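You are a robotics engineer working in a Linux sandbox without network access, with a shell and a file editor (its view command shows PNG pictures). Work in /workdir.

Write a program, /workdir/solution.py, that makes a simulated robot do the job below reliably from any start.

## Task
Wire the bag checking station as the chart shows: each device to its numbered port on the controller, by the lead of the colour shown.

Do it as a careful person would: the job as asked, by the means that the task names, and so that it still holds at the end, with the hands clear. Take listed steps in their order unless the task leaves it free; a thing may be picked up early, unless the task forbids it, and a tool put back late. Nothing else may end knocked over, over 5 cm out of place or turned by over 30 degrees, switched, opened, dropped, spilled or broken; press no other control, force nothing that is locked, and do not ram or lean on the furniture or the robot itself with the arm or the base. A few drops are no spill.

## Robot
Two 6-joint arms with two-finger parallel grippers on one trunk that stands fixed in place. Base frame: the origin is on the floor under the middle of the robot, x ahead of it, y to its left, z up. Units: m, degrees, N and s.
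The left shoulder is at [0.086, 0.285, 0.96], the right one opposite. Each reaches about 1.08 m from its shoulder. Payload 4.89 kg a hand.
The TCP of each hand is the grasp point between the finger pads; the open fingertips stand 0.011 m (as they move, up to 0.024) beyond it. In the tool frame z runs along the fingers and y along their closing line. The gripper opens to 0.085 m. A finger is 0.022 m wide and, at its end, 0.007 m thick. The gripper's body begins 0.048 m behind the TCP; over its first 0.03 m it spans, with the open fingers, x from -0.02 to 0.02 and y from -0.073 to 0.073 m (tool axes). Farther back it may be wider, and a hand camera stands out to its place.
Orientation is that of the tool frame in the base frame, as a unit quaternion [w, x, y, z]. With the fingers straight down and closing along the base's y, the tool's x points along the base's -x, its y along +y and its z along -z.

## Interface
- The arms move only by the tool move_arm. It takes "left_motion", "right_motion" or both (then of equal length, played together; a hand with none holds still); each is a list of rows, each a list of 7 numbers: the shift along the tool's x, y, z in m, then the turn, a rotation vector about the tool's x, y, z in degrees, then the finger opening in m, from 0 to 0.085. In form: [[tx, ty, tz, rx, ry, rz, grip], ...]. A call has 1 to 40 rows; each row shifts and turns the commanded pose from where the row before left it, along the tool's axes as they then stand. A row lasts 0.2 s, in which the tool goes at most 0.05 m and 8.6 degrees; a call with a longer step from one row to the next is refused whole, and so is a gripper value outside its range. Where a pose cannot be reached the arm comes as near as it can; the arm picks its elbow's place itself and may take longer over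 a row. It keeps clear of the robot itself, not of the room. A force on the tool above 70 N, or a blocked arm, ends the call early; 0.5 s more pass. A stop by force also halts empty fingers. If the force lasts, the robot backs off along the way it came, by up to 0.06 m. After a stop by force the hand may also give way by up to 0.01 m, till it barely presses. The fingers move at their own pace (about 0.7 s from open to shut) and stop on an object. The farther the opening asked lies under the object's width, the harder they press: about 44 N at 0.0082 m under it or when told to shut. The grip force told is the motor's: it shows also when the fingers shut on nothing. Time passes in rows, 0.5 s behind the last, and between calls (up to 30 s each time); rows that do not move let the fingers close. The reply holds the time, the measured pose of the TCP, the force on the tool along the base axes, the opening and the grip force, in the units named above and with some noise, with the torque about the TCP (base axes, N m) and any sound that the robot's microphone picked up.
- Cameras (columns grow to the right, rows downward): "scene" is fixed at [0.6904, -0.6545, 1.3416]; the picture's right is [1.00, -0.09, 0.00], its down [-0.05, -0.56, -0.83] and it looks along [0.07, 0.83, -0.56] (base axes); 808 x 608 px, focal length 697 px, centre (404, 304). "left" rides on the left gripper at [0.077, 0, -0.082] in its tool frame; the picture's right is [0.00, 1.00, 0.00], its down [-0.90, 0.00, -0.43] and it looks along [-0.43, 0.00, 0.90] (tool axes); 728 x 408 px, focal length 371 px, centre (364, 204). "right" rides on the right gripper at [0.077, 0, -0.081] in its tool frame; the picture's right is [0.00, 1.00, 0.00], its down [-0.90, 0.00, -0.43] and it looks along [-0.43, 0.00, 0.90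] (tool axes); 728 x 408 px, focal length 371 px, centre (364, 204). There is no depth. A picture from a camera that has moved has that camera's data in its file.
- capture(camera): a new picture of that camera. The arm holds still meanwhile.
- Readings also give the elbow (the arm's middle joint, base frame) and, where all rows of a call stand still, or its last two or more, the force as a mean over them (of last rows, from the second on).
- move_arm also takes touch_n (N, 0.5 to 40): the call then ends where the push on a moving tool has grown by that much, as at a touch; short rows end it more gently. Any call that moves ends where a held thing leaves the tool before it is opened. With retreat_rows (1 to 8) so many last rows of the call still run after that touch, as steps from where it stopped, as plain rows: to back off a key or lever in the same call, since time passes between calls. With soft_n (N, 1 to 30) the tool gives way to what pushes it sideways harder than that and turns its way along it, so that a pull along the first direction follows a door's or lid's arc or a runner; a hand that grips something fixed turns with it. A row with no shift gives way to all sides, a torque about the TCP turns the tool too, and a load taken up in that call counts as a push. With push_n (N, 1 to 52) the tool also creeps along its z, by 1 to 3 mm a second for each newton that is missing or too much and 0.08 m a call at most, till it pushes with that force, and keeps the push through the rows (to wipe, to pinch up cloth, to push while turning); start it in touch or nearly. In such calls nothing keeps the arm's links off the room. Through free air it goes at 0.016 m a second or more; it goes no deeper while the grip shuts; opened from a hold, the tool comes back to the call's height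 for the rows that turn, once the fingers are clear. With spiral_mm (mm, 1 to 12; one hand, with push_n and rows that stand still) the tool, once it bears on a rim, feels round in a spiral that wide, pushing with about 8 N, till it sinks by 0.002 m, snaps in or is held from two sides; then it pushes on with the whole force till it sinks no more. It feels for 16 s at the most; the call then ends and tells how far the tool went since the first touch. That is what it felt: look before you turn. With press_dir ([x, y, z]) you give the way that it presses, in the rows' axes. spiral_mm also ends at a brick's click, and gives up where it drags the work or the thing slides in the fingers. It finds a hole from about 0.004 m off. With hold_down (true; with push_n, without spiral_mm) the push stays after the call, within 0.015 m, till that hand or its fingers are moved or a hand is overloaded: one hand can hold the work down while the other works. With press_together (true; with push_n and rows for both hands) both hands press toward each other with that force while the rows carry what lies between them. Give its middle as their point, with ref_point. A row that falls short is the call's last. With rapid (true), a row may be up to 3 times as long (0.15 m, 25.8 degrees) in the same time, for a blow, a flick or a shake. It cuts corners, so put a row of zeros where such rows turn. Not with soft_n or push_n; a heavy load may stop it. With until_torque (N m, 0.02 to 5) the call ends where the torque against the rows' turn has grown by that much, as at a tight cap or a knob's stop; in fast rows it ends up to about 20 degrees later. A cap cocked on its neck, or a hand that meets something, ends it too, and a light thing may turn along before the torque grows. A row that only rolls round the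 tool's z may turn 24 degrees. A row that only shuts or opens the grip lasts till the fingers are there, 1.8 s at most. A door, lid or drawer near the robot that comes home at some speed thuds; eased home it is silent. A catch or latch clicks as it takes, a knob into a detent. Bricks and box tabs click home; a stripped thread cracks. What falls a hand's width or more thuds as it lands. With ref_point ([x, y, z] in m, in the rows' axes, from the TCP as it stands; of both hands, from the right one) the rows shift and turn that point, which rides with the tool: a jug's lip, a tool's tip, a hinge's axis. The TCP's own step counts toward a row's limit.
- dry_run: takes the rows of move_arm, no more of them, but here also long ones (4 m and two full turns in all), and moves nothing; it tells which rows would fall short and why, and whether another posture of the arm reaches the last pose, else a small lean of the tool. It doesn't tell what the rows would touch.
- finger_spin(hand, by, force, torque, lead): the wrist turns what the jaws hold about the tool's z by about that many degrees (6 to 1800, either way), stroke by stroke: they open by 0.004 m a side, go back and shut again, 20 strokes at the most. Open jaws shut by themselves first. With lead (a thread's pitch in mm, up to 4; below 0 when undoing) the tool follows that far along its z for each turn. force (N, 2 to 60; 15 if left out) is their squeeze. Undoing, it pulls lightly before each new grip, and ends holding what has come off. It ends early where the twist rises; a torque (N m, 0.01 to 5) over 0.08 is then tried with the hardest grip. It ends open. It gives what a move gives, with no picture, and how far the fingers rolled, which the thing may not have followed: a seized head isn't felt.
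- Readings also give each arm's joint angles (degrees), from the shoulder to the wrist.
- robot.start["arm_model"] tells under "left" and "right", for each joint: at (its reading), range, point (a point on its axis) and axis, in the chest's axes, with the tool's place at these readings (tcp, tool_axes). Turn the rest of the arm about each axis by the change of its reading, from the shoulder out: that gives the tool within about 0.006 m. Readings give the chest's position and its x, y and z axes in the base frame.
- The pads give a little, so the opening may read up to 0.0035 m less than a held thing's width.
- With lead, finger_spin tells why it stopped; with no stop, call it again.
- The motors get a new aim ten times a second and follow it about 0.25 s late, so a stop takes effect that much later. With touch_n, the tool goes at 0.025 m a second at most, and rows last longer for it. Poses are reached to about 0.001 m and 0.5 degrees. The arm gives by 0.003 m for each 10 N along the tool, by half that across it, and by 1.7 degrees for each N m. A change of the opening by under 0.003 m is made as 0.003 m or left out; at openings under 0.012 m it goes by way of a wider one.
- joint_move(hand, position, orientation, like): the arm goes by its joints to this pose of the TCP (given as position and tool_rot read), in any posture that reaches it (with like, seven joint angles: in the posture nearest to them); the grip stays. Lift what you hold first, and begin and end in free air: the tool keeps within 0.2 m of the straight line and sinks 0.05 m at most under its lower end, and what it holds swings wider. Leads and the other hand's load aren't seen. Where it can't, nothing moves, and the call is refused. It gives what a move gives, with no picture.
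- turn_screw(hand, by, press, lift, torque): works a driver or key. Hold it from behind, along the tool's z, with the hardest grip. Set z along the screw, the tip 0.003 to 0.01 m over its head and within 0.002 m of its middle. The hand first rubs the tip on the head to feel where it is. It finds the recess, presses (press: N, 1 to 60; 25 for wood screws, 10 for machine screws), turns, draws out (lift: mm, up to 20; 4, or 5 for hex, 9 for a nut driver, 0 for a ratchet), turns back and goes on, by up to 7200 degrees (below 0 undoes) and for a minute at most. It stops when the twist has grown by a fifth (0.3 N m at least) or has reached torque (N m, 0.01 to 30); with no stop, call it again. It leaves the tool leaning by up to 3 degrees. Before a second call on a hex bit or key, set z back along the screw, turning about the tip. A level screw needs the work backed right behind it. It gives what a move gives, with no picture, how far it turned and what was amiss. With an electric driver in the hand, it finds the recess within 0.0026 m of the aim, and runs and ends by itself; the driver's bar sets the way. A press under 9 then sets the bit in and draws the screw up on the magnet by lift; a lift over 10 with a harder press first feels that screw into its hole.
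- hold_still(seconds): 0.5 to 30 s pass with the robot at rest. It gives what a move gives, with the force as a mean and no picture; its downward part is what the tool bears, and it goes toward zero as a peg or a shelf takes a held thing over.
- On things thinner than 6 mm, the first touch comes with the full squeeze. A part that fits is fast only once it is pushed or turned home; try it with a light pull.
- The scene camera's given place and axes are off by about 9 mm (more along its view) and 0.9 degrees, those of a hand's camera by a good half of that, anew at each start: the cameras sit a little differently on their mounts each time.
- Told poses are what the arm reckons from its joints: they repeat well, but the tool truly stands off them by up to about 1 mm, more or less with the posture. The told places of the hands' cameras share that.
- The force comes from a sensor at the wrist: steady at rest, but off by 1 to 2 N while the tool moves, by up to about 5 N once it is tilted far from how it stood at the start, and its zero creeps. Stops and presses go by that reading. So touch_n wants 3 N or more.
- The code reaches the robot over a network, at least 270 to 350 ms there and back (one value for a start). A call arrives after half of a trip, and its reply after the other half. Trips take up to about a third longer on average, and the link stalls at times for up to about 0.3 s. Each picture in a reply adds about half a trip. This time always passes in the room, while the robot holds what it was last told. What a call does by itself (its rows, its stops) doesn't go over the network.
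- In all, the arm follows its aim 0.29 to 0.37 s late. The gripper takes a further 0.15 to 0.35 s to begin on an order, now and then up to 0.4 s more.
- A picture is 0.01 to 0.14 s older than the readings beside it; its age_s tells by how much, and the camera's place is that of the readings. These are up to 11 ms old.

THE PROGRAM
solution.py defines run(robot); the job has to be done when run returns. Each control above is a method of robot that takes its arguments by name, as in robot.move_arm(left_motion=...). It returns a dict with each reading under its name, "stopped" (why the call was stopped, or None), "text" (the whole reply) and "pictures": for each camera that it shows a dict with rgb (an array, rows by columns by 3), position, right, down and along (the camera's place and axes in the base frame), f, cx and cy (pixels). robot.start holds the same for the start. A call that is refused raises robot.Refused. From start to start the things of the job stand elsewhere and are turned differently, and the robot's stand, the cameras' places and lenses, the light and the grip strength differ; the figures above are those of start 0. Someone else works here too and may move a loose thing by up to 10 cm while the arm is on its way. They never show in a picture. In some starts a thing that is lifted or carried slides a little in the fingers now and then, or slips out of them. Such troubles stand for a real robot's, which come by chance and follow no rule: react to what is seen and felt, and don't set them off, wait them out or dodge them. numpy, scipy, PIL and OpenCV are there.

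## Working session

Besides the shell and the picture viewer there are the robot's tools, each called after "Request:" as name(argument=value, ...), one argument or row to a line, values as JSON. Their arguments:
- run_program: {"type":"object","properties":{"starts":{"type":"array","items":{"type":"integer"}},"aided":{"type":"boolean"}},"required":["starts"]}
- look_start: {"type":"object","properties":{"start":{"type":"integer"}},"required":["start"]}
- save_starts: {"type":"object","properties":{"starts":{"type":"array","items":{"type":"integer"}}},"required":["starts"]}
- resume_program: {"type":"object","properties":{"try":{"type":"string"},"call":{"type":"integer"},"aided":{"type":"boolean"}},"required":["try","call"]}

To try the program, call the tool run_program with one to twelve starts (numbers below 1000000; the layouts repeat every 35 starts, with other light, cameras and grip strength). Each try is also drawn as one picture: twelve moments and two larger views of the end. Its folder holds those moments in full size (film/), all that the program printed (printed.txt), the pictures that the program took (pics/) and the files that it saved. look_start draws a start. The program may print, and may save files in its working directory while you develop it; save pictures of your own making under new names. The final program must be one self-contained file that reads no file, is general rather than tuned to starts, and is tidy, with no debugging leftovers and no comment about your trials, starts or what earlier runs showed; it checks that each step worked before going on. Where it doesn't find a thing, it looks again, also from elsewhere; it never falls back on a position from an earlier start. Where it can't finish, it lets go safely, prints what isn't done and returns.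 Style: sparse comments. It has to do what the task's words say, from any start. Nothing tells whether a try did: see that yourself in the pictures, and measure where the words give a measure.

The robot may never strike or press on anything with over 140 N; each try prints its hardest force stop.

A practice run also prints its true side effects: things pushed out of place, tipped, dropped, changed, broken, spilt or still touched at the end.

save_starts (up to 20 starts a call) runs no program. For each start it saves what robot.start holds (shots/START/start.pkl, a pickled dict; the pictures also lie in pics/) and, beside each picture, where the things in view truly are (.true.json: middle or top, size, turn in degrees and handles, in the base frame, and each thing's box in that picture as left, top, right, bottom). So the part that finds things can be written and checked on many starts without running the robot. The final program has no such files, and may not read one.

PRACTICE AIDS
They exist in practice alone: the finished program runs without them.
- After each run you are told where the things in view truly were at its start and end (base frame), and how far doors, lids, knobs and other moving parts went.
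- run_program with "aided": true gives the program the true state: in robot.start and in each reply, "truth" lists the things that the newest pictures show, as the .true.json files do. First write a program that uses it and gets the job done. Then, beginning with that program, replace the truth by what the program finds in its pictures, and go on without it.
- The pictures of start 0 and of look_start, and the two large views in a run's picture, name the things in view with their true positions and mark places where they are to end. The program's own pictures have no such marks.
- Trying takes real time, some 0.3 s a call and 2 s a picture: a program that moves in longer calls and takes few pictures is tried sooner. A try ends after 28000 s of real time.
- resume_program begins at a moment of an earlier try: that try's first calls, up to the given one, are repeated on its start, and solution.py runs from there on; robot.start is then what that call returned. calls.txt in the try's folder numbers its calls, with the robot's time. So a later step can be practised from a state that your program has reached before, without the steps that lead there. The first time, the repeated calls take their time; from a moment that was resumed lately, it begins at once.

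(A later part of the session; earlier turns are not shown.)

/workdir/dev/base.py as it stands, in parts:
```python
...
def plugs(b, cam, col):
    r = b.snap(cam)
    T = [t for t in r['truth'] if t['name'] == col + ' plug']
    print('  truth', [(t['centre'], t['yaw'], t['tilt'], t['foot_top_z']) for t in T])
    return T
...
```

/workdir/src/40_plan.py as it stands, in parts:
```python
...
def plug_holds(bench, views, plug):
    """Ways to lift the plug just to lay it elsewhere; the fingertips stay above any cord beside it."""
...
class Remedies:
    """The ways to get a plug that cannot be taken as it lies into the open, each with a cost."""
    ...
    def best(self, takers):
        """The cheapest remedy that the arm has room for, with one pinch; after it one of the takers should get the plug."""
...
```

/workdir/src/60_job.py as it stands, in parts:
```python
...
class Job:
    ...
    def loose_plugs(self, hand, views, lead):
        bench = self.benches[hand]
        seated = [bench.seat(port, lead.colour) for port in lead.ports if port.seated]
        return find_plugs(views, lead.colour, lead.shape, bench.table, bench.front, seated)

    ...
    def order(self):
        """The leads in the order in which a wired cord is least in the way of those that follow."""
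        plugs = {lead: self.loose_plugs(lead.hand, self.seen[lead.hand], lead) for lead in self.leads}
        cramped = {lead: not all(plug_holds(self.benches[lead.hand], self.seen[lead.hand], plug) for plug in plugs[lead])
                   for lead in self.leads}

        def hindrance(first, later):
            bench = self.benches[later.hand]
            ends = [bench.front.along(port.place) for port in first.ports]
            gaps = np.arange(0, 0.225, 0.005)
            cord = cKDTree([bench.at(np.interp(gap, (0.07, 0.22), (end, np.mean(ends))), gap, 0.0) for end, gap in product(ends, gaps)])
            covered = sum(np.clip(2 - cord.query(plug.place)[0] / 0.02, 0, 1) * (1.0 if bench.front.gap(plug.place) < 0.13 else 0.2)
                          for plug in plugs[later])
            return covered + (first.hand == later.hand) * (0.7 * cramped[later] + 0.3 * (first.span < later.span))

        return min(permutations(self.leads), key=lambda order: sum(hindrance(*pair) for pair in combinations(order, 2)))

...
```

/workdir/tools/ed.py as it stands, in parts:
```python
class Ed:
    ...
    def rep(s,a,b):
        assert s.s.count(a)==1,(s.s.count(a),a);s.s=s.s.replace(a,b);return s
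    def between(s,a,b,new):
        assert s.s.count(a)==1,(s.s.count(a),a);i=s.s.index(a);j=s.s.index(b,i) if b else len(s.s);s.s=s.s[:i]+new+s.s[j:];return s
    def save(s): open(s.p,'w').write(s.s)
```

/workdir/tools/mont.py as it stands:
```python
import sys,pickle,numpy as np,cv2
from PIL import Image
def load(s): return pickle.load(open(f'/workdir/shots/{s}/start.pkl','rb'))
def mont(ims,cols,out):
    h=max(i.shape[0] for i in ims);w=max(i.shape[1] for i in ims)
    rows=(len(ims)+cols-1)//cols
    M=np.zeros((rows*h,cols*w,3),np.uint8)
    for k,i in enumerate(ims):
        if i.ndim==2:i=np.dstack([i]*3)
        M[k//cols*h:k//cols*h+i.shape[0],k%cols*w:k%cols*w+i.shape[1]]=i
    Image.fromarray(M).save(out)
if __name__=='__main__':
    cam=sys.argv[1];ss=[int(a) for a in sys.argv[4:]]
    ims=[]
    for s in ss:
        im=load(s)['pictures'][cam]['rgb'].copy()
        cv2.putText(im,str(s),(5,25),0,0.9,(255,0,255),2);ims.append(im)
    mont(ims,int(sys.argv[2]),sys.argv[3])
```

```bash
cd /workdir && cat dev/hook.py tools/t_order.py tools/ed.py tools/tr.sh tools/t_steps.py tools/show.py; ls runs | tail -50; nproc
```

```text
# ---------------- development logging
import pickle, time as _time
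class _Rec:
    def __init__(s, robot): s.r = robot; s.start = robot.start; s.Refused = robot.Refused; s.log = [('start', {}, s.strip(robot.start))]; s.n = 0
    def strip(s, r):
        r = dict(r)
        if r.get('pictures'): r['pictures'] = {c: {k: v for k, v in p.items() if k != 'rgb'} for c, p in r['pictures'].items()}
        return r
    def __getattr__(s, name):
        def call(**kw):
            r = getattr(s.r, name)(**kw); s.log.append((name, kw, s.strip(r))); _N[0] = len(s.log) - 1; _LAST[0] = r
            return r
        return call
_N = [0]; _LAST = [None]; _OUT = []
def _f(x):
    if isinstance(x, Plug): return f"{x.colour[0]}({x.pose[0]:.4f},{x.pose[1]:.4f},{x.pose[2]:.4f} h{x.pose[3]:.0f} p{x.pose[4]:.0f} r{x.pose[5]:.0f} f{x.fit:.2f})"
    if isinstance(x, Grasp): return f"G({x.point[0]:.3f},{x.point[1]:.3f} h{x.heading:.0f} t{x.tilt:.0f} w{x.opening:.3f} c{x.crowding:.0f})"
    if isinstance(x, Drag): return f"D(s{x.site.length:.3f} {_f(x.pinches[0])} swing{x.swing:.0f} draw{x.draw} -> {_f(x.landed())})"
    if isinstance(x, Lift): return f"L({_f(x.pinches[0])} swing{x.swing:.0f} draw0 -> {_f(x.landed())})"
    if isinstance(x, Haul): return f"H({_f(x.pinches[0])} shift{_f(x.shift)} up{x.height:.2f})"
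    if isinstance(x, Port): return f"P({x.place[1]:.4f},{x.place[2]:.4f})"
    if isinstance(x, Lead): return x.colour
    if isinstance(x, (View, Bench, Front, Job, Arms, Remedies)): return ''
    if isinstance(x, np.ndarray): return str(np.round(x, 4).tolist()) if x.size < 5 else f'[{len(x)}]'
    if isinstance(x, (list, tuple)): return ' '.join(filter(None, map(_f, x[:4])))
    if isinstance(x, float): return f'{x:.4f}'
    return str(x)
def _say(*a): _OUT.append(f'{_N[0]:3d} ' + ' '.join(map(str, a)))
def _spy(owner, name, args=False, result=True, pre=False, post=None):
    get = owner.get if isinstance(owner, dict) else lambda n: getattr(owner, n, None)
    f = get(name)
    if f is None: return
    def g(*a, **k):
        if pre: _say(name.upper(), _f([x for x in a if _f(x)]))
        try: r = f(*a, **k)
        except Trouble as e:
            if not getattr(e, 'said', 0): _say('  !!', name, e); e.said = 1
            raise
        if result: _say(' ', name, _f(a) if args else '', '->', _f(r), post(*a) if post else '')
        return r
    owner.__setitem__(name, g) if isinstance(owner, dict) else setattr(owner, name, g)
_G = globals()
for _n in ('find_plugs', 'plan_grasp', 'look_again', 'fit_held', 'sight_port', 'cord_offset', 'plan_haul'): _spy(_G, _n)
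for _n in ('step', 'connect', 'press_home'): _spy(Job, _n, result=False, pre=True)
_spy(Remedies, 'best'); _spy(Job, 'order')
for _n in ('lift', 'drag', 'pick', 'carry', 'insert'): _spy(Job, _n, result=False)
_spy(Job, 'review', result=False); _spy(Job, 'stands_out', args=True); _spy(_G, 'plug_in_port')
_spy(Job, 'come_down'); _spy(Job, 'touch_table', post=lambda s, h: s.benches[h].table)
_spy(Arms, 'grip', args=True, post=lambda s, h, o: (s.width(h), s.reading[h + '_gripper_force']))
_spy(Arms, 'feel', post=lambda s, h, *a: f"{s.pose(h)[0]} F{s.reading[h + '_wrist_force']}")
_play = Arms.play
def _p(s, m, **o):
    r = _play(s, m, **o); h = list(m)[0]
    if 'push_n' in o or s.reading.get('heard') or o.get('touch_n') == 36 or (r and o.get('touch_n', 99) > 5): _say('  play', 'spiral' if 'push_n' in o else o.get('touch_n'), s.pose(h)[0], s.reading[h + '_wrist_force'], s.reading.get('heard'), (s.reading['stopped'] or '')[26:90])
    return r
Arms.play = _p
_wire = Job.wire
def _w(j):
    pickle.dump((j.arms.mounts, {h: (b.front.point, b.front.heading, b.table) for h, b in j.benches.items()}, [(p.place, p.shape, p.on_controller) for p in j.ports]), open('state.pkl', 'wb'))
    _say('LEADS', [(int(l.number), l.colour, _f(l.ports)) for l in j.leads]); _wire(j)
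Job.wire = _w
_run = run
def run(robot):
    rec = _Rec(robot)
    try: _run(rec)
    finally:
        _say('END t', _LAST[0].get('t'), 'cpu', round(_time.process_time(), 1))
        pickle.dump(rec.log, open('log.pkl', 'wb')); open('trace.txt', 'w').write('\n'.join(_OUT) + '\n')
exec(open('/workdir/tools/load.py').read())
import re
PORTS={'blue':(2,1),'yellow':(3,7),'red':(4,0),'green':(5,6)}
for run in sys.argv[1:]:
    R=Run(run).setup();n=int([l for l in open(R.dir+'/trace.txt') if 'LEADS' in l][0].split()[0]);vs=R.before(n,6);j=Job(R);j.benches=R.benches
    j.seen={v[0].hand:[v[1],v[0],v[2]] for v in (vs[:3],vs[3:])};j.leads=[Lead(c,1,[R.ports[k] for k in ks],'left' if c in('red','blue') else 'right') for c,ks in PORTS.items()]
    t0=time.time();print(int(run.split('start')[1])%35,''.join(l.colour[0] for l in j.order()),round(time.time()-t0,1),end='; ',flush=True)
class Ed:
    def __init__(s,p): s.p='/workdir/'+p;s.s=open(s.p).read()
    def rep(s,a,b):
        assert s.s.count(a)==1,(s.s.count(a),a);s.s=s.s.replace(a,b);return s
    def between(s,a,b,new):
        assert s.s.count(a)==1,(s.s.count(a),a);i=s.s.index(a);j=s.s.index(b,i) if b else len(s.s);s.s=s.s[:i]+new+s.s[j:];return s
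    def save(s): open(s.p,'w').write(s.s)
#!/bin/bash
# short trace
for r in "$@"; do echo "== $r"; grep -E "STEP|CONNECT|best|order|plan_haul|!!|PRESS|END|find_plugs" runs/$r/trace.txt | sed -E 's/,0\.74[0-9]+ / /g; s/ r-?[0-9]+ f/ f/g; s/(0\.[0-9]{3})[0-9]/\1/g; s/find_plugs  -> //; s/ +/ /g; s/best -> //; s/(CONNECT \w+) .* (G\(.*)/\1 \2/' | awk '/STEP/{s=$0;next} {print}' | uniq | cut -c1-150; done
# overview pictures (flattened) at each step of a run: t_steps.py run [from] [to]
exec(open('/workdir/tools/load.py').read())
import re
ims=[]
for arg in sys.argv[1:]:
    run,*ab=arg.split(':');a,b=(list(map(int,ab))+[0,9999])[:2] if len(ab)!=1 else (int(ab[0]),9999)
    R=Run(run).setup();L=open(R.dir+'/trace.txt').read().split('\n');last=None
    for i,l in enumerate(L):
        if 'find_plugs' in l and i and not ('LEADS' in ' '.join(L[max(0,i-4):i]) and 'STEP' not in ' '.join(L[max(0,i-2):i])):
            n=int(l.split()[0])
            key=re.sub(r'(0\.\d\d)\d\d|h\S+ p\S+ r\S+ f\S+',r'\1',l[4:])
            if not a<=n<=b or key==last: continue
            last=key;v=R.before(n,3)[1];im=top(v);t=''
            for m in re.finditer(r'\w\(([-.\d]+),([-.\d]+),([-.\d]+) h(\S+)',l): dplug(im,Plug('red','round',np.array([*map(float,m.groups()),0,0])),(255,255,255))
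            for m in L[i+1:i+12]:
                if 'STEP' in m: break
                if ' best ' in m and 'G(' in m:
                    g=re.search(r'G\(([-.\d]+),([-.\d]+) h(\S+) t(\S+)',m);x,y,h,ti=map(float,g.groups());dgrasp(im,Grasp(np.array([x,y,.74]),h,ti,.016),(255,255,0))
                    q=re.search(r'-> \w\(([-.\d]+),([-.\d]+),([-.\d]+) h(\S+)',m);dplug(im,Plug('red','round',np.array([*map(float,q.groups()),0,0])),(255,128,0));t=' '.join(re.search(r'(swing\S+) (draw\S+)',m).groups());break
                if 'CONNECT' in m: g=re.search(r'\w\(([-.\d]+),([-.\d]+),([-.\d]+) h(\S+)',m);x,y,z,h=map(float,g.groups());dgrasp(im,Grasp(np.array([x,y,.74]),h,20,.03),(0,0,0));t=m.split()[2]+' '+m.split()[-1];break
            ims.append(label(cv2.resize(crop(im,v.hand),None,fx=.7,fy=.7,interpolation=cv2.INTER_AREA),f'{run[-2:]}:{n} {t}'))
mont(ims,3,'/workdir/view/a.png')
exec(open('/workdir/tools/load.py').read())
ims=[]
for a in sys.argv[1:]:
    run,ks=a.split(':');R=Run(run).setup()
    for k in ks.split(','):
        v=R.before(int(k),1)[0];ims.append(label(v.rgb,f'{run[-2:]}:{v.n}'))
mont(ims,2,'/workdir/view/a.png')
011_start9
012_start6
013_start1
014_start0
014_start1
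014_start6
014_start9
015_start0
015_start1
015_start10
015_start6
015_start8
015_start9
016_start0
016_start1
016_start6
016_start9
017_start1
018_start1
019_start1
020_start1
021_start39
021_start41
021_start49
021_start50
021_start54
021_start55
021_start57
021_start59
021_start62
021_start64
021_start66
021_start67
022_start54
023_start54
024_start66
025_start66
026_start101
026_start102
026_start70
026_start74
026_start76
026_start84
026_start85
026_start89
026_start92
026_start94
026_start97
026_start99
027_start102
2
```

```bash
cd /workdir && grep -n -i -B3 -A12 "wait" /tmp/src_026/60_job.py | head -120; for r in 021_start54 026_start89; do tools/tr.sh $r; done
```

```text
366-                    lead.tried.append(("lift", plug.place))
367-                    return self.lift(lead.hand, remedy)
368-                if not lead.tried:
369:                    lead.tried.append(("wait", plug.place))
370-                    raise DeadEnd("a plug is hemmed in, so another lead goes first")
371-        if not ready:
372-            raise DeadEnd("no way to take a plug was found")
373-        _, hand, plug, port = max(ready, key=lambda option: option[0])
374-        lead.tried.append(("pick", plug.place))
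375-        self.connect(hand, views, plug, port)
376-
377-    # -------- all of them
378-
379-    def stands_out(self, hand, seat):
380-        """How far a plug stands out of its port; None where it is not there."""
381-        bench, self.arms.openings[hand] = self.benches[hand], 0.085
--
415-
416-        order = sorted(self.leads, key=turn_of)
417-        for _ in range(5):
418:            waiting = {}
419-            for lead in order:
420-                self.work_on(lead)
421:                if lead.hand in waiting:
422:                    self.work_on(waiting[lead.hand])
423:                waiting[lead.hand] = lead
424-            self.arms.heard.clear()
425-            for port, lead in product(self.ports, order):
426-                if port.used and port in lead.ports:
427-                    self.attempt(self.review, lead, port)
428-            if all(port.home for port in self.ports):
429-                return
430-
431-    def attempt(self, action, lead, *more):
432-        """Tells whether it makes sense to go on with this lead."""
433-        try:
434-            action(lead, *more)
435-        except Trouble as trouble:
== 021_start54
 43 b(0.807,0.182 h-87 p-4 f0.89) b(0.855,0.182 h-86 p-6 f0.89) 
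 43 y(0.694,0.091 h109 p2 f0.97) y(0.648,0.105 h107 p-3 f0.95) 
 43 r(0.791,0.306 h-110 p3 f0.91) r(0.836,0.291 h-110 p1 f0.88) 
 43 g(0.748,0.111 h92 p2 f0.95) g(0.799,0.112 h90 p1 f0.93) 
 50 b(0.808,0.181 h-89 p0 f0.90) b(0.855,0.182 h-88 p-3 f0.88) 
 50 CONNECT left b(0.808,0.181 h-89 p0 f0.90) P(0.233,0.778)
 72 b(0.856,0.181 h-88 p-3 f0.86) 
 72 !! step no way to take a plug was found
 79 g(0.748,0.111 h92 p1 f0.95) g(0.799,0.112 h89 p0 f0.91) 
 79 CONNECT right g(0.799,0.112 h89 p0 f0.91) P(-0.044,0.777)
100 g(0.754,0.034 h85 p2 f0.94) 
100 CONNECT right g(0.754,0.034 h85 p2 f0.94) P(0.083,0.778)
122 r(0.831,0.287 h-94 p-0 f0.90) r(0.787,0.303 h-107 p3 f0.62) 
136 r(0.759,0.339 h-73 p4 f0.77) r(0.780,0.331 h-81 p-0 f0.66) 
150 r(0.757,0.340 h-75 p3 f0.96) r(0.785,0.418 h-99 p2 f0.92) 
150 CONNECT left r(0.757,0.340 h-75 p3 f0.96) P(0.133,0.778)
171 r(0.837,0.402 h15 p-3 f0.92) 
171 CONNECT left r(0.837,0.402 h15 p-3 f0.92) P(0.503,0.778)
192 y(0.649,0.104 h106 p-3 f0.95) y(0.695,0.092 h108 p-0 f0.95) 
192 CONNECT right y(0.695,0.092 h108 p-0 f0.95) P(-0.184,0.778)
213 y(0.660,0.020 h78 p-0 f0.73) 
213 CONNECT left y(0.660,0.020 h78 p-0 f0.73) P(0.183,0.778)
221 !! pick the fingers did not get the plug
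230 y(0.679,-0.016 h58 p-1 f0.66) 
230 CONNECT left y(0.679,-0.016 h58 p-1 f0.66) P(0.183,0.778)
272 b(0.859,0.195 h-29 p-1 f0.78) 
286 b(0.836,0.250 h-44 p-4 f0.74) 
286 CONNECT left b(0.836,0.250 h-44 p-4 f0.74) P(0.363,0.778)
290 !! pick the fingers came down on something
297 b(0.847,0.248 h-41 p-3 f0.73) 
311 b(0.862,0.283 h-22 p-3 f0.91) 
325 b(0.847,0.294 h-24 p-5 f0.94) 
325 CONNECT left b(0.847,0.294 h-24 p-5 f0.94) P(0.363,0.778)
340 PRESS_HOME left b(0.847,0.294 h-24 p-5 f0.94) P(0.363,0.778)
356 PRESS_HOME left b(0.872,0.363,0.778 h-0 p0 f0.00) P(0.363,0.778)
369 PRESS_HOME left b(0.872,0.363,0.778 h-0 p0 f0.00) P(0.363,0.778)
383 PRESS_HOME left b(0.872,0.363,0.778 h-0 p0 f0.00) P(0.363,0.778)
411 END t 821.2 cpu 24.9
== 026_start89
 43 b(0.854,0.183 h-90 p1 f0.92) b(0.806,0.183 h-89 p-1 f0.90) 
 43 y(0.694,0.092 h109 p2 f0.96) y(0.648,0.106 h107 p-2 f0.95) 
 43 r(0.790,0.307 h-110 p4 f0.91) r(0.836,0.292 h-110 p-0 f0.89) 
 43 g(0.799,0.112 h90 p1 f0.93) g(0.747,0.111 h92 p2 f0.91) 
 50 b(0.854,0.183 h-90 p2 f0.90) b(0.806,0.183 h-90 p1 f0.90) 
 50 None 
 50 !! step a plug is hemmed in, so another lead goes first
 57 g(0.747,0.111 h92 p1 f0.94) g(0.799,0.112 h90 p1 f0.92) 
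 57 CONNECT right g(0.799,0.112 h90 p1 f0.92) P(-0.044,0.778)
 77 g(0.753,0.035 h85 p2 f0.94) 
 77 CONNECT right g(0.753,0.035 h85 p2 f0.94) P(0.084,0.776)
 99 r(0.790,0.307 h-110 p4 f0.91) r(0.836,0.292 h-110 p-0 f0.90) 
 99 L(G(0.835,0.290 h70 t45 w0.023 c219) swing12 draw0 -> r(0.731,0.307 h-97 p0 f0.00)) 
113 r(0.731,0.304 h-122 p1 f0.95) r(0.790,0.307 h-110 p4 f0.91) 
113 L(G(0.793,0.315 h70 t0 w0.023 c47) swing2 draw0 -> r(0.745,0.247 h-108 p0 f0.00)) 
127 r(0.696,0.249 h-127 p-1 f0.95) r(0.745,0.248 h-112 p1 f0.94) 
127 CONNECT left r(0.745,0.248 h-112 p1 f0.94) P(0.504,0.776)
147 r(0.690,0.335 h-114 p-1 f0.94) 
147 CONNECT left r(0.690,0.335 h-114 p-1 f0.94) P(0.134,0.776)
167 b(0.854,0.183 h-91 p2 f0.91) b(0.806,0.183 h-89 p-0 f0.91) 
167 D(s0.210 G(0.846,0.408 h-42 t30 w0.016 c0) swing30 draw0.09 -> b(0.805,0.258 h-57 p0 f0.00)) 
181 b(0.809,0.264 h-59 p-2 f0.92) b(0.773,0.242 h-59 p-1 f0.83) 
181 CONNECT left b(0.809,0.264 h-59 p-2 f0.92) P(0.364,0.776)
201 b(0.766,0.255 h-48 p-1 f0.67) 
201 L(G(0.772,0.249 h-48 t0 w0.025 c151) swing11 draw0 -> b(0.811,0.255 h-37 p0 f0.00)) 
215 b(0.812,0.254 h-36 p-2 f0.90) 
215 CONNECT left b(0.812,0.254 h-36 p-2 f0.90) P(0.234,0.776)
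236 y(0.695,0.093 h107 p1 f0.97) y(0.649,0.105 h106 p-3 f0.96) 
236 CONNECT right y(0.695,0.093 h107 p1 f0.97) P(-0.184,0.778)
256 y(0.661,0.017 h78 p-1 f0.82) 
256 L(G(0.661,0.015 h78 t45 w0.023 c490) swing-1 draw0 -> y(0.676,0.107 h77 p0 f0.00)) 
261 !! lift the fingers did not get the plug
269 y(0.736,0.062,0.752 h61 p4 f0.94) 
269 L(G(0.740,0.069 h61 t0 w0.023 c141) swing-25 draw0 -> y(0.781,0.032,0.752 h36 p0 f0.00)) 
283 y(0.780,0.031 h38 p-1 f0.95) 
283 CONNECT left y(0.780,0.031 h38 p-1 f0.95) P(0.184,0.776)
286 !! pick there is no room to take the plug
294 y(0.780,0.032 h38 p-2 f0.96) 
294 CONNECT left y(0.780,0.032 h38 p-2 f0.96) P(0.184,0.776)
297 !! pick there is no room to take the plug
305 y(0.780,0.031 h38 p-2 f0.92) 
305 L(G(0.780,0.032 h38 t0 w0.023 c6) swing-7 draw0 -> y(0.795,0.016 h31 p0 f0.00)) 
319 y(0.795,0.017 h31 p-2 f0.94) 
319 CONNECT left y(0.795,0.017 h31 p-2 f0.94) P(0.184,0.776)
322 !! pick there is no room to take the plug
330 y(0.795,0.017 h31 p-2 f0.95) 
330 CONNECT left y(0.795,0.017 h31 p-2 f0.95) P(0.184,0.776)
333 !! pick there is no room to take the plug
360 y(0.795,0.017 h31 p-3 f0.96) 
360 L(G(0.795,0.018 h31 t0 w0.023 c5) swing6 draw0 -> y(0.810,0.032 h36 p0 f0.00)) 
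374 y(0.810,0.033 h35 p-3 f0.94) 
374 CONNECT left y(0.810,0.033 h35 p-3 f0.94) P(0.184,0.776)
377 !! pick there is no room to take the plug
385 y(0.810,0.032 h35 p-3 f0.94) 
385 CONNECT left y(0.810,0.032 h35 p-3 f0.94) P(0.184,0.776)
388 !! pick there is no room to take the plug
396 y(0.810,0.033 h35 p-3 f0.94) 
396 D(s0.020 G(0.776,0.006 h35 t0 w0.016 c0) swing0 draw0.03 -> y(0.786,0.014 h36 p0 f0.00)) 
410 y(0.787,0.016 h37 p-1 f0.95) 
410 D(s0.020 G(0.753,-0.011 h36 t0 w0.016 c0) swing-45 draw0.03 -> y(0.757,0.019 h-8 p0 f0.00)) 
424 y(0.740,0.079 h39 p-2 f0.79) 
424 L(G(0.751,0.088 h39 t15 w0.023 c255) swing16 draw0 -> y(0.740,0.124 h55 p0 f0.00)) 
438 y(0.741,0.127 h57 p-2 f0.95) 
438 CONNECT left y(0.741,0.127 h57 p-2 f0.95) P(0.184,0.776)
441 !! pick there is no room to take the plug
449 y(0.741,0.127 h57 p-2 f0.92) 
449 CONNECT left y(0.741,0.127 h57 p-2 f0.92) P(0.184,0.776)
452 !! pick there is no room to take the plug
477 y(0.741,0.127 h57 p-3 f0.95) 
477 L(G(0.741,0.127 h57 t0 w0.023 c9) swing11 draw0 -> y(0.726,0.142 h68 p0 f0.00)) 
491 y(0.726,0.142 h68 p-3 f0.92) 
491 CONNECT left y(0.726,0.142 h68 p-3 f0.92) P(0.184,0.776)
494 !! pick there is no room to take the plug
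502 y(0.726,0.142 h68 p-3 f0.90) 
502 CONNECT left y(0.726,0.142 h68 p-3 f0.90) P(0.184,0.776)
505 !! pick there is no room to take the plug
513 y(0.726,0.142 h68 p-4 f0.95) 
513 L(G(0.727,0.143 h68 t0 w0.023 c11) swing9 draw0 -> y(0.711,0.157 h77 p0 f0.00)) 
527 y(0.711,0.159 h77 p-4 f0.96) 
527 CONNECT left y(0.711,0.159 h77 p-4 f0.96) P(0.184,0.776)
530 !! pick there is no room to take the plug
538 y(0.711,0.159 h77 p-4 f0.94) 
538 CONNECT left y(0.711,0.159 h77 p-4 f0.94) P(0.184,0.776)
541 !! pick there is no room to take the plug
549 y(0.710,0.159 h77 p-3 f0.96) 
549 L(G(0.711,0.159 h77 t0 w0.023 c13) swing7 draw0 -> y(0.695,0.174 h84 p0 f0.00)) 
563 y(0.695,0.174 h84 p-3 f0.96) 
563 CONNECT left y(0.695,0.174 h84 p-3 f0.96) P(0.184,0.776)
566 !! pick there is no room to take the plug
591 y(0.695,0.174 h84 p-3 f0.94) 
591 CONNECT left y(0.695,0.174 h84 p-3 f0.94) P(0.184,0.776)
594 !! pick there is no room to take the plug
602 y(0.695,0.174 h84 p-3 f0.92) 
602 L(G(0.695,0.175 h84 t0 w0.023 c14) swing6 draw0 -> y(0.680,0.189 h89 p0 f0.00)) 
616 y(0.680,0.190 h89 p-4 f0.93) 
616 CONNECT left y(0.680,0.190 h89 p-4 f0.93) P(0.184,0.776)
654 END t 1297.1 cpu 50.4
```

```bash
cd /workdir && python - <<'E'
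exec(open('tools/ed.py').read())
e=Ed('src/60_job.py')
e.between('        plugs = {lead: self.loose_plugs(lead.hand, self.seen[lead.hand], lead)','        def hindrance(first, later):','''        plugs, cramped, stuck = {}, {}, {}
        for lead in self.leads:
            bench, views = self.benches[lead.hand], self.seen[lead.hand]
            plugs[lead] = self.loose_plugs(lead.hand, views, lead)
            tight = [plug for plug in plugs[lead] if not plug_holds(bench, views, plug)]
            cramped[lead], stuck[lead] = bool(tight), not all(Remedies(bench, views, lead, plug).best([bench]) for plug in tight)

''')
e.rep("(0.7 * cramped[later] + 0.3 * (first.span < later.span))","(0.7 * cramped[later] + 2 * stuck[first] + 0.3 * (first.span < later.span))")
e.save()
E
tools/build.sh dev/hook.py; python tools/t_order.py 021_start39 021_start54 026_start89 021_start66 021_start67 021_start41 021_start50 021_start62 026_start70 026_start84 026_start94 026_start92 026_start99 021_start55
```

```text
1820 solution.pyTraceback (most recent call last):
  File "/workdir/tools/t_order.py", line 5, in <module>
    R=Run(run).setup();n=int([l for l in open(R.dir+'/trace.txt') if 'LEADS' in l][0].split()[0]);vs=R.before(n,6);j=Job(R);j.benches=R.benches
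  File "<string>", line 35, in setup
  File "/workdir/src/60_job.py", line 74, in survey
    self.arms.go({hand: [self.rest(hand)] for hand in HANDS}, within=0.02)
    ~~~~~~~~~~~~^^^^^^^^^^^^^^^^^^^^^^^^^^^^^^^^^^^^^^^^^^^^^^^^^^^^^^^^^^
  File "/workdir/src/50_arms.py", line 61, in go
    if self.play({hand: self.rows(hand, way, step) for hand, way in ways.items()}, **options):
       ~~~~~~~~~^^^^^^^^^^^^^^^^^^^^^^^^^^^^^^^^^^^^^^^^^^^^^^^^^^^^^^^^^^^^^^^^^^^^^^^^^^^^^
  File "/workdir/src/50_arms.py", line 45, in play
    self.reading = self.robot.move_arm(**{name: rows[first:first + 40] for name, rows in motions.items()}, **options)
                   ~~~~~~~~~~~~~~~~~~~^^^^^^^^^^^^^^^^^^^^^^^^^^^^^^^^^^^^^^^^^^^^^^^^^^^^^^^^^^^^^^^^^^^^^^^^^^^^^^^
  File "<string>", line 30, in call
AssertionError: (24, 'move_arm', 'capture')
```

```bash
cd /workdir && cat tools/load.py
```

```text
import glob,pickle,sys,time
sys.path.insert(0,'/workdir/tools')
from mont import mont
import os
for f in sorted(glob.glob('/workdir/src/*.py')): exec(compile(open(f).read(),f,'exec'))
def survey(run):
    L=pickle.load(open(f'/workdir/runs/{run}/log.pkl','rb'));mounts={h:np.zeros(6) for h in HANDS};V={}
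    for e in L:
        v=View(e['reply']['pictures'][e['cam']],e['cam'],mounts,e['pose'],.085);v.truth=e['reply'].get('truth');V[e['cam'],e['tag']]=v
    return V,mounts
np.set_printoptions(suppress=True,linewidth=160,precision=4)
def calibrated(s):
    V,M=survey(f'008_start{s}');m,fr=pickle.load(open('/workdir/view/cal.pkl','rb'))[s];M.update(m)
    return V,{h:Front(*fr[h]) for h in fr}

from PIL import Image
SH={'red':'round','yellow':'round','green':'square','blue':'square'}
class Run:
    def __init__(s,run):
        s.dir=f'/workdir/runs/{run}';s.log=pickle.load(open(s.dir+'/log.pkl','rb'));s.i=0;s.start=s.log[0][2];s.Refused=RuntimeError
        s.files={int(os.path.basename(f).split('_')[0]):f for f in glob.glob(s.dir+'/pics/*.png') if not os.path.basename(f).startswith('000')}
        caps=[i for i,e in enumerate(s.log) if e[0]=='capture'];s.files=dict(zip(caps,[s.files[k] for k in sorted(s.files)]))
    def reply(s,i):
        name,kw,r=s.log[i];r=dict(r)
        if name=='capture': r['pictures']={kw['camera']:dict(r['pictures'][kw['camera']],rgb=np.array(Image.open(s.files[i]).convert('RGB')))}
        return r
    def __getattr__(s,name):
        if name not in ('move_arm','capture','dry_run','hold_still','joint_move'): raise AttributeError(name)
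        def call(**kw):
            s.i+=1;assert s.log[s.i][0]==name,(s.i,name,s.log[s.i][0]);return s.reply(s.i)
        return call
    def setup(s):
        f=s.dir+'/state.pkl'
        if not os.path.exists(f):
            j=Job(s);j.survey()
            pickle.dump((j.arms.mounts,{h:(b.front.point,b.front.heading,b.table) for h,b in j.benches.items()},[(p.place,p.shape,p.on_controller) for p in j.ports]),open(f,'wb'))
        s.mounts,B,P=pickle.load(open(f,'rb'));s.ports=[Port(*p) for p in P];s.benches={h:Bench(Front(*b[:2]),b[2],s.ports,*([Linkage(s.start,h)] if 'Linkage' in globals() else [])) for h,b in B.items()};return s
    def view(s,i):
        h=s.log[i][1]['camera'];r=next(e[2] for e in s.log[i::-1] if h+'_position' in e[2] and e[0]!='dry_run')
        v=View(s.reply(i)['pictures'][h],h,s.mounts,(np.array(r[h+'_position']),Rotation.from_quat(np.roll(r[h+'_tool_rot'],-1)).as_matrix()),r[h+'_gripper_width']);v.truth=s.log[i][2].get('truth');v.n=i;return v
    def before(s,i,n=2): return [s.view(k) for k in [k for k in s.files if k<=i][-n:]]
def top(v,z=.742):
    return np.ascontiguousarray(v.flatten(v.rgb,np.array([.92,.65,z]),np.array([0,-.001,0]),np.array([-.001,0,0]),(1050,360)))
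def px(p): p=np.asarray(p);return np.stack([(.65-p[...,1])*1e3,(.92-p[...,0])*1e3],-1).round().astype(np.int32)
def dplug(im,p,c): cv2.polylines(im,[cv2.convexHull(px(p.points(p.model.body)))],True,c,1);cv2.line(im,tuple(px(p.place)),tuple(px(p.tip())),c,1)
def dgrasp(im,g,c):
    R=g.pose()[1]
    for s in (-1,1): cv2.polylines(im,[cv2.convexHull(px(g.point+box_corners((-.011,.011),(s*g.opening/2,s*(g.opening/2+.007)),(0,))@R.T))],True,c,1)
def crop(im,h): return im[:,:680] if h=='left' else im[:,370:]
def label(im,t): im=np.ascontiguousarray(im);cv2.putText(im,t,(5,im.shape[0]-8),0,.55,(255,0,255),2);return im
```

```bash
cd /workdir && ls runs/*/state.pkl | tr '\n' ' '; python tools/t_order.py $(ls runs/02[16]*/state.pkl | cut -d/ -f2)
```

```text
runs/011_start1/state.pkl runs/011_start6/state.pkl runs/011_start9/state.pkl runs/014_start0/state.pkl runs/014_start1/state.pkl runs/014_start6/state.pkl runs/014_start9/state.pkl runs/016_start0/state.pkl runs/016_start1/state.pkl runs/016_start6/state.pkl runs/016_start9/state.pkl runs/021_start41/state.pkl runs/021_start49/state.pkl runs/021_start50/state.pkl runs/021_start54/state.pkl runs/021_start55/state.pkl runs/021_start57/state.pkl runs/021_start59/state.pkl runs/021_start62/state.pkl runs/021_start64/state.pkl runs/021_start66/state.pkl runs/021_start67/state.pkl runs/026_start101/state.pkl runs/026_start102/state.pkl runs/026_start70/state.pkl runs/026_start74/state.pkl runs/026_start76/state.pkl runs/026_start84/state.pkl runs/026_start85/state.pkl runs/026_start89/state.pkl runs/026_start92/state.pkl runs/026_start94/state.pkl runs/026_start97/state.pkl runs/026_start99/state.pkl runs/027_start102/state.pkl 6 rbgy 4.6; 14 yrbg 4.4; 15 gyrb 4.7; 19 grby 3.9; 20 yrbg 4.0; 22 rbyg 4.2; 24 gyrb 4.0; 27 gyrb 4.9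; 29 rbgy 4.9; 31 rbgy 3.8; 32 rbgy 4.2; 31 rbgy 3.7; 32 rbgy 4.1; 0 yrbg 3.8; 4 rbgy 4.7; 6 rbgy 4.3; 14 yrbg 4.0; 15 gyrb 4.1; 19 grby 3.9; 22 rbyg 3.8; 24 gyrb 3.0; 27 gyrb 3.6; 29 rbgy 3.9; 
```

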